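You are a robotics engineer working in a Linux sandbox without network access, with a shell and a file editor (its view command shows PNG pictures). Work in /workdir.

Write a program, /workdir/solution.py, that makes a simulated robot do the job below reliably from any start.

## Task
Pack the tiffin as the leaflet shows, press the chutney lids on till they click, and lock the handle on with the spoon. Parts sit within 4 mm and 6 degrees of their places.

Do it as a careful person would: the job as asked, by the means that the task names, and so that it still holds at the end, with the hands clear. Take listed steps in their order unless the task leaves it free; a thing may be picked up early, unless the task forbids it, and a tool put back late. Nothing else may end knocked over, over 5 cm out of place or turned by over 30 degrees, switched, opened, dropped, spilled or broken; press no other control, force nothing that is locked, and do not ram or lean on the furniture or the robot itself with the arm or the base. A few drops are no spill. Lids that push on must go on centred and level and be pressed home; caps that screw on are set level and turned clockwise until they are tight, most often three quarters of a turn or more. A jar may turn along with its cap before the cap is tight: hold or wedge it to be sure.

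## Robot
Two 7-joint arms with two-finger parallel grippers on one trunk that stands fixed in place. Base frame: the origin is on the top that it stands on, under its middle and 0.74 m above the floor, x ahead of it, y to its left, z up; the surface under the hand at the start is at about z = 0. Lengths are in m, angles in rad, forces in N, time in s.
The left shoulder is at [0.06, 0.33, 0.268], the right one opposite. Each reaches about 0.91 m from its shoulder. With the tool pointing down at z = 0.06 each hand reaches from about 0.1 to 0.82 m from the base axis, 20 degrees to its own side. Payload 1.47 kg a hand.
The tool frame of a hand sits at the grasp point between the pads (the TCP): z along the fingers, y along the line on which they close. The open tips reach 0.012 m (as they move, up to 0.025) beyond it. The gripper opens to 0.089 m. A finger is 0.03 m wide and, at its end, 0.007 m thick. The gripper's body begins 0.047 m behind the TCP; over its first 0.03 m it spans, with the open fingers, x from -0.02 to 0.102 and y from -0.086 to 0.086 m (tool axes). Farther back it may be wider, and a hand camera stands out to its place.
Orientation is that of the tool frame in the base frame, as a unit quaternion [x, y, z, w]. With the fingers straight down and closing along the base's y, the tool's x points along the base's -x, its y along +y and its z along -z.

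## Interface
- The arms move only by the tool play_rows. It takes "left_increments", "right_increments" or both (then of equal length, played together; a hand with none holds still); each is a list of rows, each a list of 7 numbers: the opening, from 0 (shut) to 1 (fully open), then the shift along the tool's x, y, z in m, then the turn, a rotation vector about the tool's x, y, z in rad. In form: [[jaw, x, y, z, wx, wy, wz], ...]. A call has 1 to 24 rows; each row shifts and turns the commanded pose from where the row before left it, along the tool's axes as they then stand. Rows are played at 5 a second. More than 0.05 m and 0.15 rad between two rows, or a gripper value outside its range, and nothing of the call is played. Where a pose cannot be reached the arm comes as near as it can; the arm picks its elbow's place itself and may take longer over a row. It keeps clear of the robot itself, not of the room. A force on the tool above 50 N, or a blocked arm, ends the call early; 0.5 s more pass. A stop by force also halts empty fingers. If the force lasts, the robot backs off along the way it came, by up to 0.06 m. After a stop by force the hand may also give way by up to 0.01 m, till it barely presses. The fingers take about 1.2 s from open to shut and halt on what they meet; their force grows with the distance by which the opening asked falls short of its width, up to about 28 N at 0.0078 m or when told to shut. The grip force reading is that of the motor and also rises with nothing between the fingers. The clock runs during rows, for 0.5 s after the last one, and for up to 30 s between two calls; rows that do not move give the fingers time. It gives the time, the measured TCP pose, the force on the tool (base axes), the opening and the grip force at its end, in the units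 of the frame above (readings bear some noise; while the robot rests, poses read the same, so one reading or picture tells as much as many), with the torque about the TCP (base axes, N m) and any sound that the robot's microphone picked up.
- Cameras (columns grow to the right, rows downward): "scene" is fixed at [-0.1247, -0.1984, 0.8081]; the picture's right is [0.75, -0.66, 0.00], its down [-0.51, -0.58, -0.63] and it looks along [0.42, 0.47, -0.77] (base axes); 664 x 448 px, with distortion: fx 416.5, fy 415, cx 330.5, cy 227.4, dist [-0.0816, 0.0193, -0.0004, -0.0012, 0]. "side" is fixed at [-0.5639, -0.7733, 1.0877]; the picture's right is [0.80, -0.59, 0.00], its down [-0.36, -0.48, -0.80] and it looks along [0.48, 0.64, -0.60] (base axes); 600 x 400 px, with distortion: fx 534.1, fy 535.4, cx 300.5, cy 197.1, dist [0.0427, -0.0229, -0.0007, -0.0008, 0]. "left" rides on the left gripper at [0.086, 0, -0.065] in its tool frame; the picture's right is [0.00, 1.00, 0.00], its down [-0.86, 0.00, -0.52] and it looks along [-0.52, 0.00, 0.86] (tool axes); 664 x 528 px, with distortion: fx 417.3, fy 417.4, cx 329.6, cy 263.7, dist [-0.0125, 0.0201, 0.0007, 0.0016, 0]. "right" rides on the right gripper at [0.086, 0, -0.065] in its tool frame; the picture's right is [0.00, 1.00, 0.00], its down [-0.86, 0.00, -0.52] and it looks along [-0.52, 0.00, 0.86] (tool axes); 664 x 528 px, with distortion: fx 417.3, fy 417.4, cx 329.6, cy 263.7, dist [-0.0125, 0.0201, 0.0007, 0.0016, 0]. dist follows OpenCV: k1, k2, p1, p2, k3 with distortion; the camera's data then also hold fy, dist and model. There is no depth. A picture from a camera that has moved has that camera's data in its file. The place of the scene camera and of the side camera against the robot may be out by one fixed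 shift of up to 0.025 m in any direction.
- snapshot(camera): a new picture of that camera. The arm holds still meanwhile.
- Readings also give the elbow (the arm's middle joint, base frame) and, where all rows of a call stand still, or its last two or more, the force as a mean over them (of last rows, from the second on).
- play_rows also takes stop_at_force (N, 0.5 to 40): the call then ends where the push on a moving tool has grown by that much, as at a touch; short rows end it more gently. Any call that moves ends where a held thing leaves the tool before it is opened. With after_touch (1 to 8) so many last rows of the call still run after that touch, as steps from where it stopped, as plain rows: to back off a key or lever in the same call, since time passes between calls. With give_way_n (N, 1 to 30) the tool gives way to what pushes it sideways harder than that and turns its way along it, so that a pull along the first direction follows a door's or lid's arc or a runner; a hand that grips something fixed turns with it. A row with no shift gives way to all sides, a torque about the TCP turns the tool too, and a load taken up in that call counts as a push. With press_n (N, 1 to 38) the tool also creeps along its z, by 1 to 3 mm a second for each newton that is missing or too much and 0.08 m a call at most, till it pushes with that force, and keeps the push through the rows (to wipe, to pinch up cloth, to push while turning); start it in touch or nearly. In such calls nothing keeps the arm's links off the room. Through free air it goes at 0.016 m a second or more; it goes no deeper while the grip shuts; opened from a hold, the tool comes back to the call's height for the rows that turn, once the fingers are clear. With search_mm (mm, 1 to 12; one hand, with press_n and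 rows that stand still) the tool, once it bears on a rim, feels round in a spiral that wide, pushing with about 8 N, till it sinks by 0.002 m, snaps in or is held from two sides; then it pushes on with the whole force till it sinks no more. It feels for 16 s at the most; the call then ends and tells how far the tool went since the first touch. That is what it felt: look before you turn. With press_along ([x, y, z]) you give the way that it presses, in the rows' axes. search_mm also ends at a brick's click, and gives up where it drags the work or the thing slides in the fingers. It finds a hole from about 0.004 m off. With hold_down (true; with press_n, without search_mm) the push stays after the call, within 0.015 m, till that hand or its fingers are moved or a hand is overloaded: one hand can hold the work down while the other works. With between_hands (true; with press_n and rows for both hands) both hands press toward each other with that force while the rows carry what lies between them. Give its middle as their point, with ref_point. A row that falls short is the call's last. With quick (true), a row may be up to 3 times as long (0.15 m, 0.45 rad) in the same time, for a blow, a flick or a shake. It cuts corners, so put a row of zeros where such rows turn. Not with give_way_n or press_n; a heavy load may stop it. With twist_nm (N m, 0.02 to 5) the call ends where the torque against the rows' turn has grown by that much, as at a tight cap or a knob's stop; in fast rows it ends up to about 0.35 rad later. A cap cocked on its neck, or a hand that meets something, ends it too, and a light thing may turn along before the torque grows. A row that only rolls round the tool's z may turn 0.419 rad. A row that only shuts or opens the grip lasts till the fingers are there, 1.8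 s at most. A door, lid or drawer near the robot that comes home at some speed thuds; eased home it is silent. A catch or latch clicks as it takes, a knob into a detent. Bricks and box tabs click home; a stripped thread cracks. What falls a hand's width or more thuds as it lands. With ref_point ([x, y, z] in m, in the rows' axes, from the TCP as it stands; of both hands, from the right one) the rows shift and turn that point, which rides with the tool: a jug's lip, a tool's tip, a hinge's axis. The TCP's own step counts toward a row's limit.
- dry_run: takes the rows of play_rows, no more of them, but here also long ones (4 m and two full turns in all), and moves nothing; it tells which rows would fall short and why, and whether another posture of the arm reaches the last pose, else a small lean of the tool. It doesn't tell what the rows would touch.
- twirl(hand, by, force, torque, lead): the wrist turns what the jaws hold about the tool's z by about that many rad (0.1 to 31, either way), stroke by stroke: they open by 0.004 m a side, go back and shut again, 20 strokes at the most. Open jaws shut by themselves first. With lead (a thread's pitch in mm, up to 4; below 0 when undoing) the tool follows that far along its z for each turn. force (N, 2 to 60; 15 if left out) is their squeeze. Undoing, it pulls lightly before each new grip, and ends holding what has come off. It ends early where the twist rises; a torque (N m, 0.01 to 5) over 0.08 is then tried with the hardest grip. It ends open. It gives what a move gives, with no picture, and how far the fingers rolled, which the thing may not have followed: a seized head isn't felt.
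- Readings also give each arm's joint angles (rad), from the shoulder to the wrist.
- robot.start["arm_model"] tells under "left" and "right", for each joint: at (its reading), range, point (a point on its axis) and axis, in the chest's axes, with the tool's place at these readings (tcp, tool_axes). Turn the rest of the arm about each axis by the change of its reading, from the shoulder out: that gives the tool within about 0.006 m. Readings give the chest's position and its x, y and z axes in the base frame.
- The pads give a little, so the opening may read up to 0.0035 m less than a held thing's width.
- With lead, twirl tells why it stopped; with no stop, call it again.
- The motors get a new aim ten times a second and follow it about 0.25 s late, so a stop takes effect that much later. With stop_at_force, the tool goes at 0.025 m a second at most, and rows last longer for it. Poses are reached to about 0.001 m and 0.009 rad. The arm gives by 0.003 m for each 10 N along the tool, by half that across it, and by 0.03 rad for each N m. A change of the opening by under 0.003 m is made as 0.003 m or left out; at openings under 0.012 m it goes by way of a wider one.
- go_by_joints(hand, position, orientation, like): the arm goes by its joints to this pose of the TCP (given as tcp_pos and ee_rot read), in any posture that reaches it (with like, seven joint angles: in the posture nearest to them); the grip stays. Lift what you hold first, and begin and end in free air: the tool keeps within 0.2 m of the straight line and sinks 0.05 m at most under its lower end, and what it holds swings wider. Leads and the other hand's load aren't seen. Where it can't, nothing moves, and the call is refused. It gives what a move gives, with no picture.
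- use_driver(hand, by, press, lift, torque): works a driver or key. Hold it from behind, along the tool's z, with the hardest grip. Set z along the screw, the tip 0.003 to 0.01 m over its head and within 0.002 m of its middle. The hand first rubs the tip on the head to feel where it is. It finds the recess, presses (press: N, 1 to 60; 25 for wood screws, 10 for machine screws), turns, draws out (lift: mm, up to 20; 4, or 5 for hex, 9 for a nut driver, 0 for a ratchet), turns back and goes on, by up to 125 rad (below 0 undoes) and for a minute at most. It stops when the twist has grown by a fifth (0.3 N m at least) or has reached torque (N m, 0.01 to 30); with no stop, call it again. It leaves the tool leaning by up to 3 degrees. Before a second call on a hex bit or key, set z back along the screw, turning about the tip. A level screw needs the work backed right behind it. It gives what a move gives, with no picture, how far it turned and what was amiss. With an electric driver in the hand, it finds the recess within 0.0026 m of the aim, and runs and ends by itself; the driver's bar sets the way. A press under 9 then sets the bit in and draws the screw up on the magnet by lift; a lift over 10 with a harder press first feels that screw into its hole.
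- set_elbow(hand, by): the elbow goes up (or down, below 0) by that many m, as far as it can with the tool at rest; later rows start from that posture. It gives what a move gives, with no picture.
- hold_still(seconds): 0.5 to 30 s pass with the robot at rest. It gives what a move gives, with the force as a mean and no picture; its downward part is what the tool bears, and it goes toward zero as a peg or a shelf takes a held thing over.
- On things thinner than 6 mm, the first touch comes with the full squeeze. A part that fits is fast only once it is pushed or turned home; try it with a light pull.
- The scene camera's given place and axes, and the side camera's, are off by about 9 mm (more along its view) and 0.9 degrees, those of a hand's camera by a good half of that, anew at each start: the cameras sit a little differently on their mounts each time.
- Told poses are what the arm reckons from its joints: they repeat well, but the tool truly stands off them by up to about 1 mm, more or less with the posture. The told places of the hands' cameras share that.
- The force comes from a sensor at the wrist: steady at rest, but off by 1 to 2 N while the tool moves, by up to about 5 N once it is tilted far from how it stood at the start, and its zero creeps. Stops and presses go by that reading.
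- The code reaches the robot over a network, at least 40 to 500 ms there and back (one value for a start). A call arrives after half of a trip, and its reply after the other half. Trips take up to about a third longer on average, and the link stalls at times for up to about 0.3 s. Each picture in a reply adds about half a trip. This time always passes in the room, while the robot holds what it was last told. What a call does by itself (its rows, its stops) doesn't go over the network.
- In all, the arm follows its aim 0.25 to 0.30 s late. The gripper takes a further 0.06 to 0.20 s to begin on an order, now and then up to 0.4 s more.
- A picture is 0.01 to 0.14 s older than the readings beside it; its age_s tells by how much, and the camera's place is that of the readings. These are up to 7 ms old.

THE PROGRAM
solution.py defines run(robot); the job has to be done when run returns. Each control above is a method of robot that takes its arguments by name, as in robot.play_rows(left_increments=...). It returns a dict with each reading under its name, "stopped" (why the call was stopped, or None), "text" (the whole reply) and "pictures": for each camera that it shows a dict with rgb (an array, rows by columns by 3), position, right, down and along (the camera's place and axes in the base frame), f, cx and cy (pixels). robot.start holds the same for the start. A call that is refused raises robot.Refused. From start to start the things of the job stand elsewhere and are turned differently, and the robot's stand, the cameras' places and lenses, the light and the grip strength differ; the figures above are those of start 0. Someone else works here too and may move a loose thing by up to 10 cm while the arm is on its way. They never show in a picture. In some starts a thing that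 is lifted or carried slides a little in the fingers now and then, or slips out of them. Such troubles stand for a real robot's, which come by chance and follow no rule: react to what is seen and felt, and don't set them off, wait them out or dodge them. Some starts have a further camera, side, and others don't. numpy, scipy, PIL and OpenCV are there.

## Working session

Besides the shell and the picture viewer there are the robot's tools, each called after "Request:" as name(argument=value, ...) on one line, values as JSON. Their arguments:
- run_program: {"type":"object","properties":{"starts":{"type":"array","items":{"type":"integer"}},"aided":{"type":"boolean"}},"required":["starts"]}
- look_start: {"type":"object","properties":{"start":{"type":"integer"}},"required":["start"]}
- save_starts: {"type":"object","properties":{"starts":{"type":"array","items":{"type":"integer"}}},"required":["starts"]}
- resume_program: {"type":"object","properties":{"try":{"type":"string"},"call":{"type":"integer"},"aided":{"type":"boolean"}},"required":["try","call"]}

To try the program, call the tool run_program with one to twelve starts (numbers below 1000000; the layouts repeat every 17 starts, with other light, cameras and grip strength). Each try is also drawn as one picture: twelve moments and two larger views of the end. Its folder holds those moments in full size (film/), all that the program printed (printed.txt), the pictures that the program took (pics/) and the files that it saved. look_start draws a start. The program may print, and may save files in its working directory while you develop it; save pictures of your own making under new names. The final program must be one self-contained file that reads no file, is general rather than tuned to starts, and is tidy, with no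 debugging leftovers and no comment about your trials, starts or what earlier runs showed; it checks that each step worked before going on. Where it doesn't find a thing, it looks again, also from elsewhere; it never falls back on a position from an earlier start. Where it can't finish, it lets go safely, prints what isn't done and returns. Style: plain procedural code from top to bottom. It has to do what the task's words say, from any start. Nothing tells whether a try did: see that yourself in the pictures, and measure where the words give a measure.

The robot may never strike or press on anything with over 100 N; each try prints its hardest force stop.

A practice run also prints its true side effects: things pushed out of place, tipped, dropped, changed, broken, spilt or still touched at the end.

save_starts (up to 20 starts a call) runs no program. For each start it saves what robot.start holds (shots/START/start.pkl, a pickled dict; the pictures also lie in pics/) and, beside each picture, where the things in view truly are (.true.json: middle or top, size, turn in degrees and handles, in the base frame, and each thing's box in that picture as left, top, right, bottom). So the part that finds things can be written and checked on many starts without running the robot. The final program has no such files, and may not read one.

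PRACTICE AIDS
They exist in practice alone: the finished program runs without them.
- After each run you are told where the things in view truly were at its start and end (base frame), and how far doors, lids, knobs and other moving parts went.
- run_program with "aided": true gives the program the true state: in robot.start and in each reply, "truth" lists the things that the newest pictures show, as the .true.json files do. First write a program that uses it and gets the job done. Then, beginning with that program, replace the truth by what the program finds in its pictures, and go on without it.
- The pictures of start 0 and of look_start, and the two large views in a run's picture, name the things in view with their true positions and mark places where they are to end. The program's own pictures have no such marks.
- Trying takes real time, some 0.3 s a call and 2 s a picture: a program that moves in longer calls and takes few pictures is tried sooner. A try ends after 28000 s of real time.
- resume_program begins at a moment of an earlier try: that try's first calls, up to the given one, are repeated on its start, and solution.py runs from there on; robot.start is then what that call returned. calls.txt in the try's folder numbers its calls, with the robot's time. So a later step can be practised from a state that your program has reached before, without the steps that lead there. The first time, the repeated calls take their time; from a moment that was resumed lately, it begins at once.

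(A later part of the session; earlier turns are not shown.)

```bash
cd /workdir; cat src/m9_act.py
```

```text
# ---------------------------------------------------------------- keeping track of the parts

def past_the_uprights(picture):
    return masked(picture, [moved(state["parts"]["carrier"]["pose"], upright * MM) for upright in UPRIGHTS])


def past_the_stack(part, pictures):
    """The pictures without what the stack's wall and uprights hide of a part."""
    carrier, top = state["parts"]["carrier"], top_vessel()
    walls = [] if top is carrier or top is part else [(top["pose"], top["form"]["top"] - MM)]
    return [dict(picture if part is carrier else past_the_uprights(picture), walls=walls) for picture in pictures]


def locate(part, pictures, shift, rise=0.0, least=0.35):
    """A standing part's pose, or None if the pictures do not show it near its known place."""
    form, views = part["form"], past_the_stack(part, pictures)
    edged = [by_colour(view) for view in views] if part["packed"] and part["kind"] in FOOD else views
    empty_carrier = part["kind"] == "carrier" and part is top_vessel()
    pose = fit_turn(form, part["pose"], views) if empty_carrier and len(views) > 1 else part["pose"]
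    pose = fit(form, pose, edged, level_spread(form, shift, rise), at(*pose[:3, 3]))
    score = edge_score(form, pose, edged)
    if part["tint"] != "steel" or not part["packed"]:
        score *= min(1, 2.5 * tint_score(form, part["tint"], pose, views))
    note("track", part["name"], round(score, 2), "moved", (untwist(inverse(part["pose"]) @ pose) * 1000).round(1), "true", off_truth(part, pose), state["tag"])  #DBG
    return pose if score > least else None


def track(part, pictures, shift, rise=0.0):
    """Brings a standing part's pose up to date; False if it is not there."""
    pose = locate(part, pictures, shift, rise)
    if pose is not None:
        relocate(part, pose)
    return pose is not None


def look_at(hand, spot, distance, headings):
    """A picture of a spot from near each of some headings."""
    pictures = []
    for wanted in headings:
        near = wanted + np.array([0, 25, -25, 50, -50, 75, -75]) * DEG
        pictures += look_from(hand, [eye_on(spot, distance + more, heading, pitch)
                                     for more, pitch in ((0, 0), (0.05, 0), (0.05, 0.25), (0.05, -0.3)) for heading in near])
    return pictures


def seek_on_seats(part, pictures):
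    """Sees whether a lost part has fallen onto its seat; food may also have fallen onto the free seat of its like."""
    for twin in known_parts():
        if not twin["packed"] and (twin is part or twin["kind"] == part["kind"] in FOOD):
            shift = (1.5 if part["tint"] == "steel" else 4.5) * MM
            pose = locate(dict(part, pose=seat_of(twin), packed=True), pictures, shift, least=0.53)
            if pose is not None and right_way_round(part["kind"], pose, past_the_stack(part, pictures))[2, 2] > 0:
                part["place"], twin["place"] = twin["place"], part["place"]
                part.update(pose=pose, packed=True, lost=False, tries=0)
                return


def inspect_stack(hand):
    """Measures the carrier and what lies open in it from two sides, and searches for whatever is missing."""
    carrier = state["parts"]["carrier"]
    take_over(hand)
    for _ in range(3):
        state["tag"] = "inspect"  #DBG
        sides = yaw_of(carrier["pose"]) + np.array([90, -90]) * DEG
        sides = sorted(sides, key=lambda side: np.cos(side - yaw_of(tool_now(hand))))
        pictures = look_at(hand, moved(carrier["pose"], (0, 0, 0.07)), 0.255, sides)
        for part in known_parts():
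            if part["lost"]:
                seek_on_seats(part, pictures)
        top = top_vessel()
        if track(carrier, pictures, 1.5 * MM, 0.7 * MM) and (top is carrier or track(top, pictures, 1.5 * MM, 0.7 * MM)):
            break
        find_again(top, hand)
    else:
        return False
    state["measured by"] = hand
    lidded = [part["host"] for part in open_parts()]
    for part in open_parts():
        if part["name"] in lidded:
            continue
        shift, rise = (1.5 if part["tint"] == "steel" else 3) * MM, 0.7 * MM * (part["host"] != top["name"])
        if not (track(part, pictures, shift, rise) or track(part, pictures, 7 * MM)):
            part.update(packed=False, lost=True)
        elif part["kind"] == "lid":
            state["parts"][part["host"]]["pose"] = part["pose"] @ inverse(part["place"])
    return all(find_again(part, hand) for part in known_parts() if part["lost"])


def sightings_of(part, pictures, box):
    """Sightings of a lost part within a box on the table, or in the stack."""
    top = top_vessel()
    if part is top:
        return detect(part["kind"], part["tint"], pictures, box, part["pose"][2, 3], 6)
    seat, steel = seat_of(part)[2, 3], part["tint"] == "steel"
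    levels = np.arange(seat, UPRIGHT_TOP, 9 * MM) if steel else np.arange(top["pose"][2, 3] + 6 * MM, seat + 0.028, 8 * MM)
    places = [(box, floor, 6) for floor in {0, RESTS_AT.get(part["kind"], 0)}]
    places += [(box_round(top["pose"], 0.04), floor, 1 if steel else 4) for floor in levels]
    others = [other for other in known_parts((part["name"],)) if not other["packed"]] + open_parts() + [top]
    others = [other for other in others if (other["tint"] == "steel") == steel and other["kind"] != "carrier"]
    views = past_the_stack(part, pictures)
    sightings = [sighting for place in places for sighting in detect(part["kind"], part["tint"], views, *place, fallen=True)]
    return [(score, pose) for score, pose in sightings
            if (steel and tilt_of(pose) > 4 * DEG) or not overlaps(part["kind"], pose, others)]


def find_again(part, hand):
    """Looks for a part that is not where it was: round its last place, then all over, then round the best sighting."""
    last, room, carrier = part["pose"], state["room"], state["parts"]["carrier"]
    state["tag"] = "search"  #DBG
    pose = last
    for phase, least in enumerate((0.6, 0.7, 0.54, 0.7, 0.5)):
        if phase % 2:
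            pictures = [picture for side in (OTHER[hand], hand) for picture in survey(side, phase + 1)]
            box = (0.0, room["front"], room["left"] - 1.15, room["left"])
        else:
            pictures = look_at(hand, pose[:3, 3], 0.36, yaw_of(tool_now(hand)) + np.array([180, 90, 0, -90]) * DEG)
            box = box_round(pose, 0.14)
        score, pose = max(sightings_of(part, pictures, box), key=lambda sighting: sighting[0], default=(0, last))
        note("search", part["name"], phase, round(score, 2), pose[:3, 3], round(tilt_of(pose) / DEG), off_truth(part, pose), level=int(score < least))  #DBG
        if score > least:
            if part is top_vessel():
                pose = pose @ at(yaw=np.pi * (pose[:3, 0] @ last[:3, 0] < 0))
                part, pose = carrier, pose @ inverse(last) @ carrier["pose"]
            relocate(part, pose)
            part["lost"] = False
            claim_room()
            return True
    return False


# ---------------------------------------------------------------- picking up and setting down

def take_over(hand):
    state["at work"] = hand
    return park(OTHER[hand])


def go_empty(hand, joints):
    """Travels to a posture with an empty hand; one that cannot be reached is left out of later plans."""
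    arrived = travel(hand, joints)
    if not arrived:
        state["refused"].append((hand, joints))
    return arrived


def within_reach(hand, tools):
    """Whether the robot would let the tool glide from where it is through some poses."""
    poses = [state["aim"][hand]] + tools
    rows = [[state["jaw"][hand] / FULL_OPEN, *untwist(inverse(a) @ b)] for a, b in zip(poses, poses[1:])]
    possible = "fall short" not in call("dry_run", **{hand + "_increments": rows})["text"]
    if not possible:
        state["refused"].append((hand, joints_now(hand)))
    return possible


def rehearse(part, plan):
    """Goes a plan's way backward with the empty hand, so that it meets with no refusal once it holds the part."""
    hand, seat = plan["hand"], target_of(part, plan)
    route = find_route(hand, plan["over_part"], plan["over_seat"], plan["laden"], surroundings(hand, (part["name"],)),
                       rides_level(part))
    if not route:
        note("no laden route", part["name"], level=0)  #DBG
        state["refused"] += [(hand, plan["over_part"]), (hand, plan["over_seat"])]
        return False
    plan["route"] = [plan["over_part"]] + route
    set_jaw(hand, plan["wide"])
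    return (go_empty(hand, plan["over_seat"])
            and within_reach(hand, [pose @ plan["tool"] for pose in way_in(part, plan["tool"], seat, plan["spot"] is None)])
            and all(go_empty(hand, joints) for joints in plan["route"][-2::-1])
            and within_reach(hand, [part["pose"] @ plan["pick_turn"] @ plan["tool"]]))


def target_of(part, plan):
    return (landing_of(part) if plan["spot"] is None else plan["spot"]) @ plan["seat_turn"]


def rise_to(hand, height):
    aim = state["aim"][hand]
    return glide(hand, raised(aim, max(height - aim[2, 3], 3 * MM)))


def height_of(hand, joints):
    return joint_frames(hand, joints)[7][2, 3]


def withdraw(hand, opening, joints):
    """Opens the fingers and lifts the tool to the height that it has in a posture."""
    set_jaw(hand, opening)
    rise_to(hand, height_of(hand, joints))


def squeeze(part, plan):
    """Shuts the fingers, on food no further than it takes to bear; False if they are not on the part then."""
    hand, soft = plan["hand"], part["kind"] in FOOD
    for notch in np.arange(5) + min(part["misses"], 2) if soft else [0]:
        set_jaw(hand, plan["loose"])
        set_jaw(hand, plan["tight"] - 0.8 * MM * notch, MM * soft)
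        note("grip", state["jaw"][hand], opening_now(hand), state["now"][hand + "_grasp_force"], force_now(hand))  #DBG
        held_open = part["kind"] == "roll" or opening_now(hand) - state["jaw"][hand] > 0.5 * MM
        if held_open and state["now"][hand + "_grasp_force"] > (1 if part["kind"] == "roll" else 2.8):
            return abs(opening_now(hand) - plan["width"]) < 3 * MM
    return False


def pick_up(part, plan):
    """Looks at the part under the hand and shuts the fingers on it; False if that fails."""
    hand = plan["hand"]
    set_jaw(hand, plan["wide"])
    glide(hand, raised(part["pose"] @ plan["tool"], 0.056))
    state["tag"] = "pick " + part["name"]  #DBG
    pose = locate(part, [take_picture(hand)], (1 if part["packed"] else 4) * MM)
    if pose is None:
        part["lost"] = not part["packed"]
        return False
    if not part["packed"]:
        part["pose"] = pose
    low, lead = part["pose"] @ plan["tool"], shortfall(hand)
    if glide(hand, raised(low, 0.035)) and not glide(hand, at(*(lead + shortfall(hand)) * 0.4) @ low, 2.5 * MM, 4):
        glide(hand, raised(tool_now(hand), 1.5 * MM))
    high = (tool_now(hand) - low)[2, 3]
    note("pick miss", ((tool_now(hand) - low)[:3, 3] * 1000).round(1))  #DBG
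    plan["gripped"] = inverse(raised(low, high)) @ part["pose"]
    if high < 3.5 * MM and squeeze(part, plan):
        return True
    state["refused"].append((hand, plan["over_part"]))
    return False


def pick_up_steadied(laddu, plan):
    """Picks a laddu up, having let it go just over its plate a few times first.

    So it rolls onto its steady side there and not in the tin, and it shows to which side it settles when let go.
    """
    hand = plan["hand"]
    laddu["pose"] = raised(laddu["pose"], min(RESTS_AT["laddu"] - laddu["pose"][2, 3], 0))
    for releases in range(7):
        before = laddu["pose"]
        if releases:
            glide(hand, raised(state["aim"][hand], drop_of(laddu, plan["tool"])))
        if not pick_up(laddu, plan):
            return False
        if releases >= 3 and apart(before, laddu["pose"]) < 4.3 * MM:
            plan["seat_turn"] = plan["seat_turn"] @ at(y=-0.85 * (inverse(before) @ laddu["pose"])[1, 3])
            break
    return True


def held_form(part, hand):
    """A part's shape in the fingers, which squash a roll."""
    form = part["form"]
    return dict(form, bodies=[form["bodies"][0] * (1, opening_now(hand) / 0.028, 1)]) if part["kind"] == "roll" else form


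def pinch_of(tool):
    """A level frame in the middle of the pads, with y along the line on which they close."""
    return tool @ frame((0, 0, 0.015), rot_y(-np.arcsin(tool[2, 0])))


def fit_held(form, picture, held, play):
    """The score and the pose in the tool frame with which a picture shows a held part, within some play of a pose."""
    tool = picture["tool"]
    pose = fit(form, tool @ held, [picture], np.multiply(play, [MM] * 3 + [DEG] * 3), pinch_of(tool))
    return edge_score(form, pose, [picture]), inverse(tool) @ pose


def fit_gripped(part, plan, picture):
    play = PLAY_IN_GRIP.get(part["kind"], PLAY_IN_GRIP["tin"])
    return fit_held(held_form(part, plan["hand"]), picture, plan["gripped"], play)[1]


def take_stock(part, plan):
    """Notes how a part looks in the fingers when it has just been lifted."""
    picture = take_picture(plan["hand"])
    plan["seen"], plan["form"] = fit_gripped(part, plan, picture), held_form(part, plan["hand"])
    if part["tint"] == "steel":
        plan["form"] = as_seen(plan["form"], picture["tool"] @ plan["seen"], picture)


def measure_hold(part, plan):
    """Finds out how a part sits in the fingers. Gives the picture past the part, or None if they have lost it."""
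    hand, form, before = plan["hand"], plan["form"], plan["seen"]
    state["tag"] = "hold " + part["name"]  #DBG
    picture = take_picture(hand)
    view, tool = past_the_uprights(picture) if part["kind"] in THREADED else picture, picture["tool"]
    still_score = fit_held(form, view, before, [0.15] * 6)[0]
    slid_score, slid = fit_held(form, view, before, SLIDE_IN_GRIP)
    pinch = inverse(tool) @ pinch_of(tool)
    shift, turn = np.linalg.norm(untwist(inverse(pinch) @ slid @ inverse(before) @ pinch).reshape(2, 3), axis=1)
    note("hold", part["name"], round(still_score, 2), round(slid_score, 2), "slid", (untwist(inverse(pinch) @ slid @ inverse(before) @ pinch) * 1000).round(1), "true", off_truth(part, picture["tool"] @ plan["gripped"]), opening_now(hand))  #DBG
    if abs(opening_now(hand) - plan["width"]) > 3.3 * MM or part["tint"] != "steel" and max(still_score, slid_score) < 0.33:
        return None
    if slid_score > max(still_score + 0.1, 0.42) and (shift > 1.6 * MM or turn > 1.15 * DEG):
        note("SLID", part["name"], level=0)  #DBG
        plan["seen"], plan["gripped"] = slid, slid @ inverse(before) @ plan["gripped"]
    plan["held"] = fit_gripped(part, plan, view) if part["kind"] in ("spoon", "pot", "lid") else plan["gripped"]
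    return masked(picture, hulls_of(part["kind"], tool @ plan["seen"]))


def take_aim(part, plan):
    """Measures the held part and its seat in one picture; False if either is not there."""
    picture, host = measure_hold(part, plan), state["parts"][part["host"]]
    if picture is None or plan["spot"] is not None:
< truncated lines 305-320 >
...lan["over_part"]))
    if not all(travel(hand, joints, part["name"], plan["laden"]) for joints in plan["route"][1:]):
        return False
    if part["kind"] == "spoon" and plan["spot"] is None:
        return thread_spoon(part, plan)
    for _ in range(2):
        if lower(part, plan):
            return True
        rise_to(hand, height_of(hand, plan["over_seat"]))
    return False


def put_back(part, plan):
    """Returns a part that could not be seated to where it was taken from, or else sets it down where the hand is."""
    hand, slipped_at = plan["hand"], state["slipped at"]
    if opening_now(hand) > plan["width"] - 3.3 * MM:
        low = raised(part["pose"], 0.01 if part["kind"] in FOOD else -3 * MM) @ inverse(plan["held"])
        if not (travel(hand, plan["over_part"], part["name"], plan["laden"]) and glide(hand, raised(low, 0.04), stop=4)):
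            low = raised(state["aim"][hand], (low - state["aim"][hand])[2, 3])
        glide(hand, low, MM, 2)
    if slipped_at is not None:
        part["pose"] = at(*(slipped_at @ plan["held"])[:2, 3])
    part["lost"] = True
    withdraw(hand, plan["loose"], plan["over_part"])


def set_down(part, plan):
    """Feels a held part down onto its seat; where it catches on the way, it is tried again a little to each side."""
    hand, final, steel, lead = plan["hand"], plan["spot"] is None, part["tint"] == "steel", np.zeros(3)
    for aside in HOPS:
        drop = drop_of(part, inverse(plan["held"])) * final
        low = at(*aside) @ tool_over_seat(part, plan, drop)
        start = (state["aim"][hand] - low)[2, 3]
        stages = [start - 3 * MM, *np.arange(start - 6 * MM, 0.02, -0.019)] if steel else []
        for height in [height for height in stages + [0.016, 0.013, 0.010] if height < start - 2 * MM]:
            if not glide(hand, at(*lead) @ raised(low, height), (0.8 if steel else 3) * MM, 2.2):
                break
            # The arm stops a little beside its aim, so the aim is made to lead by as much.
            lead += 0.6 * (raised(low, height) - tool_now(hand))[:3, 3]
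        else:
            glide(hand, at(*lead) @ raised(low, 0 if drop else -3.5 * MM), (1.2 if drop else 0.6) * MM, 2)
        short = (tool_now(hand) - low)[2, 3]
        note("lowered", part["name"], (aside * 1000).round(1), round(short * 1000, 1), "at", ((tool_now(hand) - low)[:2, 3] * 1000).round(1), "lead", (lead * 1000).round(1), force_now(hand), state["now"][hand + "_torque"])  #DBG
        if steel and measure_hold(part, plan) is None:
            break
        # A tin that hangs on an upright may turn in the fingers instead of stopping them.
        tilt = tilt_of(inverse(target_of(part, plan)) @ tool_now(hand) @ plan["held"])
        if short < (9 if not final else 2.8 if steel else 4.5) * MM and tilt < 4 * DEG:
            return True
        glide(hand, raised(state["aim"][hand], 0.011 + 0.07 * tilt), 2 * MM)
    return False


def lower(part, plan):
    """Lowers a held part onto its seat; False if it is lost or stopped on the way."""
    hand = plan["hand"]
    height = (state["aim"][hand] - tool_over_seat(part, plan, 0))[2, 3]
    for height in [height] + [0.047] * bool(part["tint"] != "steel" and height > 0.06):
        if not (glide(hand, tool_over_seat(part, plan, height)) and take_aim(part, plan)
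                and glide(hand, tool_over_seat(part, plan, height))):
            return False
    return set_down(part, plan)


def shift_over(part, hand):
    """Takes a gripped part the last few millimetres to its seat. A laddu tends to roll, so every other time it is lifted."""
    start, lifted = tool_now(hand), part["kind"] == "laddu" and part["tries"] % 2 == 1
    lift = (2.2 if lifted else 0.5) * MM
    goal = at(*offset_of(part), lift) @ start
    if lifted:
        glide(hand, raised(start, lift), 0.7 * MM, 2.5)
    if glide(hand, goal, 0.7 * MM, 2.5):
        glide(hand, at(*shortfall(hand)[:2] * 0.7, 0.5 * MM - lift) @ goal, 0.7 * MM, 2.5)


def move_part(part, plan):
    """Carries a plan out. What is packed already is only shifted, except for a lid that would not click."""
    hand = plan["hand"]
    part["pose"] = part["pose"] @ plan["pick_turn"]
    rolls_on = part["kind"] == "laddu" and plan["spot"] is None and part["pose"][2, 3] < 0.01
    if not (pick_up_steadied if rolls_on else pick_up)(part, plan):
        withdraw(hand, plan["wide"], plan["over_part"])
        return
    if part["packed"] and part["kind"] != "lid":
        shift_over(part, hand)
    elif deliver(part, plan):
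        part["tries"] = 0
    else:
        state["tag"] = "failed"; take_picture(plan["hand"]); note("FAILED", part["name"], off_truth(part, seat_of(part)), level=0)  #DBG
        put_back(part, plan)
        part["misses"] += 1
        return
    withdraw(hand, plan["loose"], plan["over_seat"])
    part.update(pose=target_of(part, dict(plan, seat_turn=at())), packed=plan["spot"] is None)
    state["refused"] = state["refused"][-4:]


def clicked():
    return any("snap" in sound or "click" in sound for sound in state["heard"])


def press_lid(lid, hand):
    """Presses on the lid that the shut fingers touch, harder step by step, until it clicks."""
    aim, here, free, give = state["aim"][hand], tool_now(hand), force_now(hand), np.zeros(2)
    for _ in range(18):
        drift, push = (tool_now(hand) - here)[:3, 3], force_now(hand) - free
        note("press", push, (drift * 1000).round(1), (untwist(inverse(here) @ tool_now(hand))[3:] / DEG).round(1))  #DBG
        if clicked() or push[2] > 39 or drift[2] < -5 * MM:
            break
        # The loaded arm bends sideways as well; the aim leads against that, so that the pot is not dragged.
        error = drift[:2] - 0.15 * MM * push[:2]
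        give += 0.4 * error
        if not urge(hand, (*(-give - 0.7 * error), -2.3 * MM)):
            break
    urge(hand, (raised(aim, 3 * MM) - state["aim"][hand])[:3, 3], 8)
    if clicked():
        lid.update(fast=True, tries=0)


def drag(part, hand, way):
    """Bears lightly on the part that the shut fingers touch, and draws it along a level way."""
    goal, free = tool_now(hand)[:2, 3] + way, force_now(hand)
    for _ in range(6):
        if (force_now(hand) - free)[2] < 1.3:
            urge(hand, (0, 0, -(0.4 if part["kind"] == "laddu" else 0.8) * MM))
            note("bear", force_now(hand) - free)  #DBG
    for _ in range(4):
        rest = 0.7 * (goal - tool_now(hand)[:2, 3])
        rows = 3 + int(np.linalg.norm(rest) / (2 * MM))
        if not urge(hand, (*rest, 0), rows, stop_at_force=4 if part["kind"] in FOOD else 14):
            return
        note("drag", ((goal - tool_now(hand)[:2, 3]) * 1000).round(1), force_now(hand))  #DBG
    urge(hand, (*-shortfall(hand)[:2], 0), 2)


def push_roll(roll, hand):
    """Pushes a roll in to its goal with the back of the finger that stands between it and the tin's wall."""
    start, goal = state["aim"][hand], goal_of(roll)
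    for _ in range(2):
        beside = moved(inverse(goal), tool_now(hand)[:3, 3])[1]
        way = np.sign(beside) * (26.4 * MM + opening_now(hand) / 2) - beside
        note("push", round(way * 1000, 1), force_now(hand))  #DBG
        if way * beside > 0 or not glide(hand, at(*way * goal[:3, 1]) @ state["aim"][hand], 0.7 * MM, 2):
            break
    glide(hand, start, 2 * MM)


def touch(part, plan):
    """Carries out a plan to press, push or drag a part; False if the hand does not get there."""
    hand, low = plan["hand"], plan["low"]
    set_jaw(hand, plan["wide"])
    if not (go_empty(hand, plan["over_part"]) and within_reach(hand, [low])):
        return False
    if glide(hand, raised(low, 0.016), 3 * MM, 4):
        low = at(*shortfall(hand)) @ low
        if plan["deed"] == "push":
            if glide(hand, low, 1.5 * MM, 2.5):
                push_roll(part, hand)
        elif not (glide(hand, raised(low, 4 * MM), 0.7 * MM, 2.5) and glide(hand, raised(low, -5 * MM), 0.4 * MM, 2)):
            if plan["deed"] == "press":
                press_lid(part, hand)
            else:
                drag(part, hand, plan["way"])
                part.update(pose=at(*plan["way"]) @ part["pose"], lost=not part["packed"])
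    rise_to(hand, height_of(hand, plan["over_part"]))
    return True


def is_seated(part):
    """Whether a part is packed and needs no setting right; the more often that was tried, the more is let pass."""
    if not (part["packed"] and part["fast"]):
        return False
    lidded = part["name"] in [other["host"] for other in open_parts()]
    movable = part["kind"] in FOOD + ("pot", "lid", "spoon") and not lidded
    return not movable or error_of(part) < (2.3 + 0.12 * part["tries"]) * MM


def try_to_seat(part):
    """Makes one attempt at getting a part to its place; False if there is no way left to try."""
    for _ in range(20):
        plan = choose_plan(part)
        note("plan", part["name"], round(plan["cost"], 1), plan.get("hand"), plan.get("over_part"), plan.get("over_seat"), plan.get("spot") is not None)  #DBG
        if plan["cost"] == np.inf:
            break
        if state["measured by"] != plan["hand"] and plan["spot"] is None:
            if not inspect_stack(plan["hand"]):
                break
        elif "low" in plan:
            if take_over(plan["hand"]) and touch(part, plan):
                return True
        elif take_over(plan["hand"]) and rehearse(part, plan):
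            state["heard"] = []
            move_part(part, plan)
            return True
    return False


def thread_spoon(part, plan):
    """Slides the held spoon through both uprights; where its tip butts, it is tried a little higher or lower."""
    def tool_at(out, up=1.5 * MM):
        return seat_of(part) @ at(out, 0, up) @ inverse(plan["held"])

    hand = plan["hand"]
    for out in (SPOON_RUN, SPOON_RUN - 4 * MM):
        if not (glide(hand, tool_at(out, 12 * MM), stop=3) and take_aim(part, plan)):
            return False
    for face in (0.0645, -0.0615):
        out, measured = face + 0.094 - part["place"][0, 3], plan["held"]
        for droop, swerve in [(0.3, 0), (1.8, 0), (-1.2, 0), (3.3, 0), (-2.7, 0), (4.8, 0), (6.3, 0), (2, 3), (2, -3)]:
            plan["held"] = measured @ BOWL @ twist(np.array([0, 0, 0, 0, -droop, swerve]) / 167) @ inverse(BOWL)
            glide(hand, tool_at(out + 3 * MM), 4 * MM, 4)
            through = glide(hand, tool_at(out - 9 * MM), 0.8 * MM, 1.5)
            note("poke", face, droop, swerve, through, force_now(hand), off_truth(part, tool_now(hand) @ plan["held"]))  #DBG
            if through:
                break
            glide(hand, at(*seat_of(part)[:3, 0] * 6 * MM) @ state["aim"][hand])
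        else:
            glide(hand, tool_at(SPOON_RUN + 4 * MM))
            return False
    glide(hand, tool_at(0, 0.5 * MM), MM, 2)
    return True


def pack(part):
    """Takes a part to its place and sees to it that it, and all else that lies open in the carrier, sits right."""
    state["refused"] = []
    for _ in range(30):
        amiss = next((other for other in [part] + open_parts() if not is_seated(other)), None)
        if amiss is None:
            return True
        amiss["tries"] += 1
        if try_to_seat(amiss):
            if amiss["misses"] > 7 or not inspect_stack(state["at work"]):
                break
        elif amiss["packed"] and amiss["fast"]:
            amiss["tries"] = np.inf
            note("no way", amiss["name"], level=-1)  #DBG
        else:
            break
        note(amiss["name"], state["at work"][0], "seen", (-seat_of(amiss)[:2, :2].T @ offset_of(amiss) * 1000).round(1), "true", true_in_carrier(amiss), level=0)  #DBG
    return False


def settle():
    """Gives the laddus time to roll on before the cover hides them, and sets them right if they do."""
    for _ in range(4):
        last = open_parts()[-1]
        for _ in range(3):
            call("hold_still", seconds=30)
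        if not inspect_stack(state["at work"]):
            return False
        if all(map(is_seated, open_parts())):
            break
        if not pack(last):
            return False
    return True


def choose_spoon_side():
    """Turns the carrier's frame so that the spoon goes in from the end that is easier to reach."""
    parts = state["parts"]
    carrier, spoon, costs = parts["carrier"], parts["spoon"], []
    state["parts"] = {"carrier": carrier, "spoon": spoon}
    for _ in range(2):
        carrier["pose"] = carrier["pose"] @ at(yaw=np.pi)
        cost = make_plan(spoon, seat_of(spoon))["cost"]
        costs.append((cost if cost < np.inf else 10 + plan_relay(spoon)["cost"], carrier["pose"]))
    carrier["pose"] = min(costs, key=lambda pair: pair[0])[1]
    state["parts"] = parts


def find_everything():
    """Measures the room, the cameras' mounts and all the parts; False if one stays missing."""
    pictures, used = look_round_the_room(), 0
    for phase in range(4):
        for hand in HANDS:
            pictures += survey(hand, phase)
            calibrate(hand, pictures)
        if find_parts(pictures[used:]):
            bare = measure_room(pictures)["bare"]
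            state["room"].update(bare=bare, free=np.float32(ndimage.distance_transform_edt(bare) * ROOM_STEP))
            claim_room()
            return True
        used = len(pictures)
    return False


def pack_all(waiting):
    """Packs the waiting parts in their order and strikes each off the list, until one cannot be packed."""
    if not find_everything():
        print("Not found:", ", ".join(name for name, part in state["parts"].items() if part["pose"] is None))
        return
    choose_spoon_side()
    while waiting and (waiting[0]["kind"] != "cover" or settle()) and pack(waiting[0]):
        waiting.pop(0)


def run(robot):
    state.clear()
    state.update({"robot": robot, "now": dict(robot.start), "refused": [], "at work": "right", "measured by": None,
                  "mount": dict.fromkeys(HANDS, np.zeros(6)), "balance": dict.fromkeys(HANDS, np.ones(3)),
                  "bias": dict.fromkeys(HANDS, np.zeros(2)),
                  "jaw": dict.fromkeys(HANDS, FULL_OPEN), "heard": [], "chance": np.random.default_rng(0)})
    state["aim"] = {hand: tool_now(hand) for hand in HANDS}
    state["parts"] = {name: {"name": name, "kind": kind, "tint": tint, "form": SHAPES[kind], "host": host,
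                             "place": at(*np.multiply(place, MM)), "pose": None, "packed": kind == "carrier",
                             "fast": kind != "lid", "lost": False, "tries": 0, "misses": 0}
                      for name, kind, tint, host, place in LEAFLET}
    waiting = list(state["parts"].values())[1:]
    pack_all(waiting)
    for hand in (state["at work"], OTHER[state["at work"]]):
        park(hand)
    waiting += [part for part in known_parts() if part["packed"] and error_of(part) > TOLERANCE]
    print("Not in place: " + ", ".join(part["name"] for part in waiting) if waiting else "The tiffin is packed and locked.")
```

```bash
cd /workdir; cat src/m8_plan.py
```

```text
# ---------------------------------------------------------------- choosing grips

def grip(tools, wide, tight, width, loose, lowest=0.0, spare=()):
    """How a kind of part is handled (lengths in mm).

    tools: tool poses in the part's frame; wide, tight, loose: the openings with which it is approached, held
    and let go; width: what the jaws read on it; lowest: how high the dividers keep the TCP over its seat;
    spare: more tool poses, good only for taking it from an awkward spot to a better one.
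    """
    return {"tools": tools, "wide": wide * MM, "tight": tight * MM, "width": width * MM, "loose": loose * MM,
            "lowest": lowest * MM, "spare": list(spare)}


def rim_grips(height):
    return [at(yaw=turn * DEG) @ tool_down(0, 57.35 * MM, height * MM, heading)
            for turn in (0, 15, -15, 30, -30, 50, -50) for heading in (0, np.pi)]


def middle_grips(height, shifts, pitch=0):
    """Grips across a part's middle, shifted along the pads, and pitched about the fingertips."""
    return [tool_down(0, 0, (height - 24) * MM, 0, pitch * DEG) @ at(shift * MM, 0, -24 * MM) for shift in shifts]


def leaning_grips(height, along=6):
    """Grips that take a part's middle with the end of the pads, and keep their low corner at some height."""
    return [tool_down(0, 0, (height + (15 - along) * abs(np.sin(pitch)) + 7 * np.cos(pitch)) * MM, 0, pitch)
            @ at(-np.sign(pitch) * along * MM, 0, -17 * MM) for pitch in np.array([25, 38, -52]) * DEG]


def turning_grips(kind, leaning, straight):
    """Grips for a pot or lid however it lies. The leaning ones let it be given a quarter turn."""
    over, aside = (inverse(tipped(SHAPES[kind], tilt)) for tilt in (np.pi, np.pi / 2))
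    tools = leaning + [aside @ tool for tool in middle_grips(35, [0])]
    return tools + [over @ tool for tool in tools + straight]


BOWL = at(73 * MM, 0, 4.5 * MM)
GRIPS = {
    "two-part tin": grip(rim_grips(53), 25, 0, 4.4, 16),
    "four-part tin": grip(rim_grips(53), 25, 0, 4.4, 16),
    "cover": grip(rim_grips(35.5), 22, 0, 4.4, 14),
    "handle": grip([tool_down(0, 0, 56 * MM, np.pi / 2)], 36, 0, 13.6, 26),
    "spoon": grip([BOWL @ tool_down(heading=np.pi, pitch=pitch * DEG) @ at(-along * MM, 0, -depth * MM)
                   for pitch, along, depth in ((18, 0, 16), (35, 0, 16), (18, 11.5, 22))], 42, 18, 27.6, 36,
                  spare=[BOWL @ tool_down(z=21.5 * MM, heading=heading) for heading in (0, np.pi)]),
    "roll": grip(middle_grips(30.5, (0, 8, -4, -8, 16)), 42, 25.2, 24.6, 30, 36.7, leaning_grips(1.5)),
    "laddu": grip(middle_grips(36, (8, -8, 10, -10)), 48, 30, 30.7, 36, 44.2, leaning_grips(4.5)),
    "packed laddu": grip(middle_grips(44.2, (6, -6, 10, -10)), 32.3, 27, 27, 32.3),
    "packed pot": grip(middle_grips(44.5, (-2, 2)), 44, 34.5, 38.8, 44),
    "pot": grip(middle_grips(38, (-2, 2)) + middle_grips(39, (-5, 0), 12) + middle_grips(41, (-6, -3), 28),
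                54, 34.5, 38.3, 44, spare=turning_grips("pot", leaning_grips(4, 1), middle_grips(40, (-3, 3)))),
    "lid": grip(middle_grips(26.5, (-3, 3)) + middle_grips(27, (-7, -3), 12) + middle_grips(27.5, (-12, -11), 28),
                58, 38, 44.8, 50, spare=turning_grips("lid", leaning_grips(1.8, 5), middle_grips(26.5, (-3, 3)))),
}
# The opening with which the fingertips bear on a part, and the points at which they may (mm).
TOUCH_POINTS = {"roll": (0, [(0, 0, 22)]), "laddu": (22, [(0, 0, 24)]), "pot": (27, [(0, 0, 28)]), "lid": (0, [(0, 0, 10)]),
                "handle": (0, [(68, 0, 3), (-68, 0, 3), (0, 0, 50)]), "spoon": (0, [(20, 0, 3), (-70, 0, 3)])}
SPOON_RUN = 0.152
# How far (mm, degrees) a held part may lie off its planned pose, and how far it may slide, about the middle of the pads.
PLAY_IN_GRIP = {"tin": (2, 1, 1, 1, 2, 1), "laddu": (2, 1, 1, 0, 0, 0), "roll": (2, 1, 1, 0, 2, 1),
                "pot": (2, 1, 0.7, 0.3, 1, 0), "lid": (2, 1, 0.7, 0.3, 1, 0), "spoon": (0.6, 0.3, 0.2, 0.3, 1, 1)}
SLIDE_IN_GRIP = (0.8, 0.2, 3.5, 0.4, 2.5, 0.2)
HOPS = [MM * radius * np.array([np.cos(angle), np.sin(angle)]) for radius, count in ((0, 1), (0.8, 5), (1.5, 9), (2.2, 9))
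        for angle in np.arange(count) * 4 * np.pi / count]


def slab(x_from, x_to, y_from, y_to, z):
    """Points 3 mm apart or less all over a level rectangle that is given in mm."""
    sides = [np.linspace(low, high, int((high - low) / 3) + 2) for low, high in ((x_from, x_to), (y_from, y_to))]
    return np.array(list(itertools.product(*sides, [z]))) * MM


def grips_of(part):
    return GRIPS.get("packed " * part["packed"] + part["kind"], GRIPS[part["kind"]])


def hand_points(opening):
    """Points all over the underside of the gripper and its camera, in the tool frame."""
    half, tip = opening / 2 / MM, tip_reach(opening) / MM
    links = slab(-9, 9, half + 14, half + 50, tip)
    links[:, 2] -= np.interp(links[:, 1] / MM - half, (13, 19.5, 33, 50), (33, 43, 55, 72)) * MM
    corners = np.array(list(itertools.product((-15, 15), [half + 7], tip - np.arange(0, 45, 3)))) * MM
    finger = np.vstack([slab(-15, 15, half, half + 7, tip), slab(-9, 9, half + 7, half + 13, tip - 8), corners, links])
    return np.vstack([finger, finger * (1, -1, 1), slab(-23, 32, -51, 51, -47), slab(72, 106, -12, 12, -65),
                      slab(32, 72, -5, 5, -80), slab(-55, -23, -16, 16, -80), ring(45, -100) * MM])


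def crowding(points, ignore):
    """A cost for how tight it is for a hand whose underside has these points; infinite if it does not fit."""
    near = [part for part in known_parts(ignore) if np.linalg.norm(part["pose"][:2, 3] - points[0, :2]) < 0.25]
    gap = min([gap_to_part(part, points) for part in near] + [0.02])
    if min(gap, points[:, 2].min()) < 0.7 * MM:
        return np.inf
    room = state["room"]
    covered = sample(np.float32(~room["bare"]), (points[:, :2] - ROOM_BOX[::2]) / ROOM_STEP)
    unsure = (points[:, 2] < 0.02) * 3 + (points[:, 1] < room["clutter"] + 0.13) * (points[:, 2] < 0.19)
    return 0.004 / gap + (covered * unsure).sum() / 400


def turns_of(part, step):
    """The turns about its own upright after which a part is the same; a round part turns in steps."""
    return [at(yaw=yaw) for yaw in np.arange(0, 2 * np.pi - 0.01, part["form"]["period"] or step)]


def drop_of(part, tool):
    """How far over its seat a part has to be let go."""
    return max(grips_of(part)["lowest"] - tool[2, 3], 0)


def way_in(part, tool, seat, final):
    """The poses of a part from where it sets out for a seat to where it is let go."""
    if not final:
        return [raised(seat, 0.06), seat]
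    if part["kind"] == "spoon":
        return [seat @ at(SPOON_RUN + 0.004, 0, 0.015), seat @ at(SPOON_RUN), seat]
    return [raised(seat, UPRIGHT_TOP + 0.012 - seat[2, 3]), raised(seat, drop_of(part, tool))]


def pick_options(part, tool):
    """Ways (cost, turn of the part, tool poses) to take a part with a grip; under a shoulder it is not lifted high."""
    points, options, spoon = hand_points(grips_of(part)["wide"]), [], state["parts"]["spoon"]
    if part["kind"] == "lid" and gap_to_part(spoon, moved(part["pose"], ring(22 * MM, 0))) < 0:
        return options
    lifts = [(0.06, 0.5), (max(0.06, UPRIGHT_TOP + 0.012 - part["pose"][2, 3]), 0)]
    shoulders = np.array([(*place, 0.125) for place in SHOULDER.values()])
    if gap_between(part_balls(part["name"], raised(part["pose"], lifts[1][0])), shoulders) < 0:
        lifts.pop()
    for turn in turns_of(part, (5 if part["packed"] else 15) * DEG):
        low = part["pose"] @ turn @ tool
        cost = crowding(moved(low, points), (part["name"],))
        if part["packed"] and part["kind"] == "laddu":
            cost += 400 * abs(low[:3, 0] @ (seat_of(part) - part["pose"])[:3, 3])
        options += [(cost + more, turn, [raised(low, lift), low]) for lift, more in lifts]
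    return options


def place_options(part, tool, seat, final):
    """Ways (cost, turn of the seat, tool poses) to set a part down with a grip."""
    points, options = hand_points(grips_of(part)["width" if part["kind"] == "roll" else "loose"]), []
    for turn in turns_of(part, (3 if final else 15) * DEG):
        tools = [pose @ tool for pose in way_in(part, tool, seat @ turn, final)]
        cost = 0 if part["kind"] == "spoon" else crowding(moved(tools[-1], points), (part["name"],))
        options.append((cost, turn, tools))
    return options


def best_approach(hand, stance, options, tool_balls, ignore, limit):
    """The cheapest option that an arm can do for less than limit: (cost, turn, first posture)."""
    around = surroundings(hand, ignore, state["parked"][OTHER[hand]])
    best = (np.inf, None, None)
    for cost, turn, tools in sorted(options, key=lambda option: option[0]):
        if cost >= min(limit, best[0]):
            break
        for effort, joints in postures(hand, stance, tools, tool_balls, (around[0], around[1][:0])):
            if cost + effort < best[0] and clearance(hand, joints, tool_balls, around) > 4 * MM:
                best = (cost + effort, turn, joints)
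    return best


def preference(hand, stance):
    return 0.3 * (hand != state["at work"]) + 1.5 * (stance != STANCES[0])


def make_plan(part, seat, final=True):
    """The hand and the grip with which a part is best taken to a seat; the cost is infinite if there is none."""
    style, name, best = grips_of(part), part["name"], {"cost": np.inf}
    for index, tool in enumerate(style["tools"] + style["spare"] * (not final)):
        picks, places = pick_options(part, tool), place_options(part, tool, seat, final)
        laden = np.vstack([hand_balls(style["width"]), part_balls(name, inverse(tool))])
        for stance, hand in itertools.product(STANCES, HANDS):
            cost = 0.25 * (index // 2) + preference(hand, stance)
            place = best_approach(hand, stance, places, laden, (name,), best["cost"] - cost)
            pick = best_approach(hand, stance, picks, hand_balls(style["wide"]), (), min(99, best["cost"]) - cost - place[0])
            if cost + place[0] + pick[0] < best["cost"]:
                best = dict(style, cost=cost + place[0] + pick[0], hand=hand, tool=tool, laden=laden,
                            pick_turn=pick[1], over_part=pick[2], seat_turn=place[1], over_seat=place[2],
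                            spot=None if final else seat)
    return best


def touches_of(part, deed):
    """The opening and the tool poses (cost, pose) with which the fingers get at a part.

    To push a roll they straddle the tin's wall. Otherwise they bear on its top, on a pot's rim
    or on both sides of a laddu's crown; if the part is packed, over its middle.
    """
    if deed == "push":
        along, side = moved(inverse(seat_of(part)), part["pose"][:3, 3])[0], np.sign(part["place"][1, 3])
        return 24 * MM, [(0, seat_of(part) @ tool_down(along, side * 45 * MM, 34 * MM, heading)) for heading in (0, np.pi)]
    opening, points = TOUCH_POINTS[part["kind"]]
    leans = [(0, 0), (12, -15)] + [(28, -15)] * (not part["packed"]) + [(0, 9), (0, -9)] * (opening > 0)
    asides = (0, 10, -10, 20, -20) if part["kind"] == "lid" and not part["packed"] else [0]
    touches = []
    for point, (pitch, along), aside, heading in itertools.product(points, leans, asides, range(0, 360, 6)):
        tips = part["pose"] @ tool_down(*np.multiply(point, MM), heading * DEG, pitch * DEG) @ at(along * MM, aside * MM)
        touches.append((0.1 * ((pitch or abs(along)) + abs(aside)), tips @ at(z=-tip_reach(opening * MM))))
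    return opening * MM, touches


def plan_touch(part, deed, way=None):
    """The hand, the tool pose and the posture over it with which a part is best pressed, pushed, or dragged a level way."""
    (opening, touches), best = touches_of(part, deed), {"cost": np.inf}
    ignore = [part["name"]] + [part["host"]] * (part["packed"] and (part["kind"] == "lid" or deed == "push"))
    points = hand_points(opening)
    options = [(cost + crowding(moved(low, points), ignore), low, [raised(low, UPRIGHT_TOP + 0.04 - low[2, 3]), low])
               for cost, low in touches]
    for stance, hand in itertools.product(STANCES, HANDS):
        bias = 2 * preference(hand, stance)
        cost, low, joints = best_approach(hand, stance, options, hand_balls(opening), (), best["cost"] - bias)
        if cost + bias < best["cost"]:
            best = {"cost": cost + bias, "hand": hand, "deed": deed, "wide": opening, "low": low, "way": way,
                    "over_part": joints, "spot": None}
    return best


def plan_setting_right(part):
    """A plan for a packed part that is not seated. A lid that will not click is put on anew."""
    if part["kind"] == "roll":
        along, outward = moved(inverse(goal_of(part)), part["pose"][:3, 3])[:2] * np.sign(part["place"][1, 3])
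        plan = plan_touch(part, "push") if abs(along) < outward < 10 * MM and part["tries"] % 3 else {"cost": np.inf}
        return plan if plan["cost"] < np.inf else plan_touch(part, "drag", offset_of(part))
    if part["kind"] == "lid" and (part["fast"] or part["tries"] <= 3):
        return plan_touch(part, "drag" if part["fast"] else "press", offset_of(part))
    plan = make_plan(part, landing_of(part))
    return plan_touch(part, "drag", offset_of(part)) if plan["cost"] == np.inf and part["kind"] in ("pot", "laddu") else plan


def gaps_round(part, pose):
    """How much room a part in some pose has toward each of the other parts."""
    level = posts_of(part["kind"], pose)[:, [0, 1, 3, 2]] * (1, 1, 0, 1)
    return np.array([gap_between(level, posts_of(other["kind"], other["pose"])[:, [0, 1, 3, 2]] * (1, 1, 0, 1))
                     for other in known_parts((part["name"],))])


def bare_round(part, pose):
    """How much bare table there is round a part in some pose."""
    posts = posts_of(part["kind"], pose)
    return (sample(state["room"]["free"], (posts[:, :2] - ROOM_BOX[::2]) / ROOM_STEP) - posts[:, 2]).min()


def plan_drawing_out(part):
    """A plan that draws a part out from between or under others, to where the fingers can get round it."""
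    least, merits = np.minimum(gaps_round(part, part["pose"]) - MM, 2 * MM), []
    for length, angle in itertools.product((0.01, 0.02, 0.035, 0.05), np.arange(0, 360, 15) * DEG):
        way = length * np.array([np.cos(angle), np.sin(angle)])
        gaps = [gaps_round(part, at(*way * share) @ part["pose"]) for share in (0.1, 0.3, 0.6, 1)]
        if np.all(gaps > least) and gaps[-1].min() > least.min() + 5 * MM:
            bare = 0 if part["kind"] in FOOD else min(bare_round(part, at(*way) @ part["pose"]), 0.01)
            merits.append((min(gaps[-1].min(), 0.02) + 0.5 * bare - 0.1 * length, way))
    return plan_touch(part, "drag", max(merits, key=lambda merit: merit[0])[1]) if merits else {"cost": np.inf}


def plan_relay(part, tilt=0.0):
    """A plan that sets a part down on a free spot from which it can be taken to its seat.

    If it is set down at a tilt, it only has to be possible to give it the next quarter turn there.
    """
    handy, tried, best = at(0.4, state["parts"]["carrier"]["pose"][1, 3] / 2), [part["pose"]], {"cost": np.inf}
    yaws = np.array([180, 135, -135, 90, -90]) * DEG if tilt else np.arange(0, part["form"]["period"] + 0.01, np.pi / 4)
    spots = [at(x, y, 0, yaw) for x in np.arange(0.2, 0.5, 0.04) for y in np.arange(-0.2, 0.45, 0.04) for yaw in yaws]
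    for spot in sorted(spots, key=lambda spot: apart(spot, handy)):
        if bare_round(part, spot) < 0.015 or gaps_round(part, spot).min() < 0.015:
            continue
        if any(apart(spot, other) < 0.05 and abs(yaw_of(spot) - yaw_of(other)) < 0.1 for other in tried):
            continue
        tried.append(spot)
        rest = spot @ tipped(part["form"], tilt)
        after = spot @ tipped(part["form"], tilt - np.pi / 2) if tilt else landing_of(part)
        onward = make_plan(dict(part, pose=rest), after, final=not tilt)["cost"]
        plan = make_plan(part, rest, final=False) if onward < best["cost"] else best
        if plan["cost"] + onward < best["cost"]:
            best = dict(plan, cost=plan["cost"] + onward)
        if len(tried) >= (4 if best["cost"] < np.inf else 30):
            break
    return best


def plan_righting(part):
    """A plan that stands a toppled pot or lid up, or else lays it so that this can be done in the next steps."""
    plan = {"cost": np.inf}
    for tilt in (0, np.pi / 2, np.pi):
        if plan["cost"] == np.inf and -60 * DEG < tilt_of(part["pose"]) - tilt < 120 * DEG:
            plan = plan_relay(part, tilt)
    return plan


def choose_plan(part):
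    """The next thing to do about a part that is not seated.

    A packed one is pressed or shifted. For a loose one that cannot be taken straight to its seat, one just
    like it is taken; failing that, it is first set down somewhere better, or drawn out into the open.
    """
    if part["packed"]:
        return plan_setting_right(part)
    if part["kind"] in CUPS and tilt_of(part["pose"]) > 60 * DEG:
        return plan_righting(part)
    plan = make_plan(part, landing_of(part))
    for twin in known_parts((part["name"],)):
        if plan["cost"] == np.inf and not twin["packed"] and (twin["kind"], twin["tint"]) == (part["kind"], part["tint"]):
            part["pose"], twin["pose"] = twin["pose"], part["pose"]
            plan = make_plan(part, landing_of(part))
    if plan["cost"] == np.inf or len(state["refused"]) > 8:
        plan = min(plan, plan_relay(part), key=lambda choice: choice["cost"])
    return plan_drawing_out(part) if plan["cost"] == np.inf and part["kind"] not in VESSELS else plan
```

```bash
cd /workdir; cat dev/t_81.py; echo ------; cat dev/t_noway.py; echo -----; cat dev/t_lean.py | head -40; echo ----; cat dev/ed.py; echo; sed -n 300,325p src/m9_act.py
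```

```text
exec(open('/workdir/dev/t_pot.py').read().split("if __name__=='__main__':\n    I")[0])
I=[]
for run,t0,t1,name,c in (('064_start81',882,918,'green pot',(.57,-.08)),('064_start81',1032,1078,'green pot',(.57,-.08)),('064_start87',1335,1371,'green lid',(.72,-.04))):
    A=pics(run,t0,t1);part=state['parts'][name]
    s,p=max(sightings_of(part,A,box_round(at(*c),.14)),key=lambda a:a[0]);V=best_views(past_the_stack(part,A),p)
    print(round(s,2),[(round(float(edge_score(part['form'],p,[v])),2),round(float(tint_score(part['form'],'green',p,[v])),2)) for v in V])
    I+=[crop(v,np.array([*c,.015]),.08,300) for v in A]+[np.zeros((300,300,3))]*(4-len(A))
tile(I,4)
------
exec(open('/workdir/dev/off.py').read())
import time
class R:
    start=pickle.load(open('shots/0/start.pkl','rb'))
def load(f):
    restore(R,f);d=pickle.load(open(f,'rb'));state['now'].update({h+'_joint angles':d['joints'][h] for h in HANDS});state['offline']=True
if __name__=='__main__':
  for f,name,off in (('runs/059_start74/p309.pkl','third laddu',None),('runs/059_start74/p317.pkl','fourth laddu',None)):
    load(f);part=state['parts'][name];print(part['packed'],moved(inverse(seat_of(part)),part['pose'][:3,3])*1000,part['place'][:3,3])
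    style=grips_of(part)
    for tool in style['tools']:
        pk=pick_options(part,tool);pl=place_options(part,tool,landing_of(part),True)
        print([(round(yaw_of(inverse(seat_of(part))@part['pose']@t)/DEG),round(c,1)) for c,t,_ in pk[::2] if c<np.inf],sum(c<np.inf for c,_,_ in pl))
    tool=style['tools'][0]
    for yaw in range(0,360,45):
        P=at(*(part['pose']-seat_of(part))[:3,3])@seat_of(part)@at(yaw=yaw*DEG)
        pts=moved(P@tool,hand_points(style['wide']));print(yaw,{q['name']:round(g*1000,1) for q in known_parts((name,)) for g in [gap_to_part(q,pts)] if g<.002})
-----
exec(open('/workdir/dev/off.py').read())
import re
def pics(run,t0,t1):
    N=[int(re.search(r'picture (\d+)',l).group(1)) for l in open(f'runs/{run}/log.txt') if 'picture' in l and 'search' in l and t0<float(l[1:l.index(']')])<t1]
    return [loadp(f'runs/{run}/p{n:03d}.pkl',True) for n in N]
if __name__=='__main__':
    A=pics('059_start76',1660,1682);B=pics('059_start75',683,712)
    tile([cv2.resize(p['raw'],None,fx=.6,fy=.6)[::-1,::-1] for p in A+B],4)
----

import re
def sub(f,a,b,n=1):
    f='/workdir/src/'+[x for x in __import__('os').listdir('/workdir/src') if x.startswith(f)][0]
    s=open(f).read()
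    assert a in s,(f,a)
    open(f,'w').write(s.replace(a,b) if n==0 else s.replace(a,b,n))
def put(text,after=None):
    """replace top-level functions by name in src; new ones go after the previous one"""
    import glob
    for block in re.split(r'\n\n\n(?=def )',text.strip('\n')):
        name=re.match(r'def (\w+)',block).group(1);done=False
        for target in (name,after):
            for f in glob.glob('/workdir/src/m*.py'):
                s=open(f).read()
                m=re.search(r'^def %s\(.*?(?=\n\n\n|\n?\Z)'%target,s,re.S|re.M)
                if m:
                    open(f,'w').write(s[:m.start()]+(block if target==name else m.group(0)+'\n\n\n'+block)+s[m.end():]);done=True;break
            if done:break
        assert done,name
        after=name
def drop(name):
    import glob
    for f in glob.glob('/workdir/src/m*.py'):
        s=open(f).read()
        m=re.search(r'^def %s\(.*?(\n\n\n|\Z)'%name,s,re.S|re.M)
        if m: open(f,'w').write(s[:m.start()]+s[m.end():]);return
    assert 0,name


def take_aim(part, plan):
    """Measures the held part and its seat in one picture; False if either is not there."""
    picture, host = measure_hold(part, plan), state["parts"][part["host"]]
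    if picture is None or plan["spot"] is not None:
        return picture is not None
    return locate(host, [picture], MM) is not None if host["kind"] == "carrier" else track(host, [picture], 0.7 * MM)


def tool_over_seat(part, plan, height):
    """The tool pose that holds a part that far over its seat."""
    return raised(target_of(part, plan), height) @ inverse(plan["held"])


def deliver(part, plan):
    """Lifts a gripped part, carries it along the plan's route and seats it; False if it is lost or stopped on the way."""
    hand = plan["hand"]
    state["slipped at"], part["packed"], plan["held"] = None, False, plan["gripped"]
    glide(hand, raised(state["aim"][hand], 6 * MM))
    take_stock(part, plan)
    rise_to(hand, height_of(hand, plan["over_part"]))
    if not all(travel(hand, joints, part["name"], plan["laden"]) for joints in plan["route"][1:]):
        return False
    if part["kind"] == "spoon" and plan["spot"] is None:
        return thread_spoon(part, plan)
    for _ in range(2):
```

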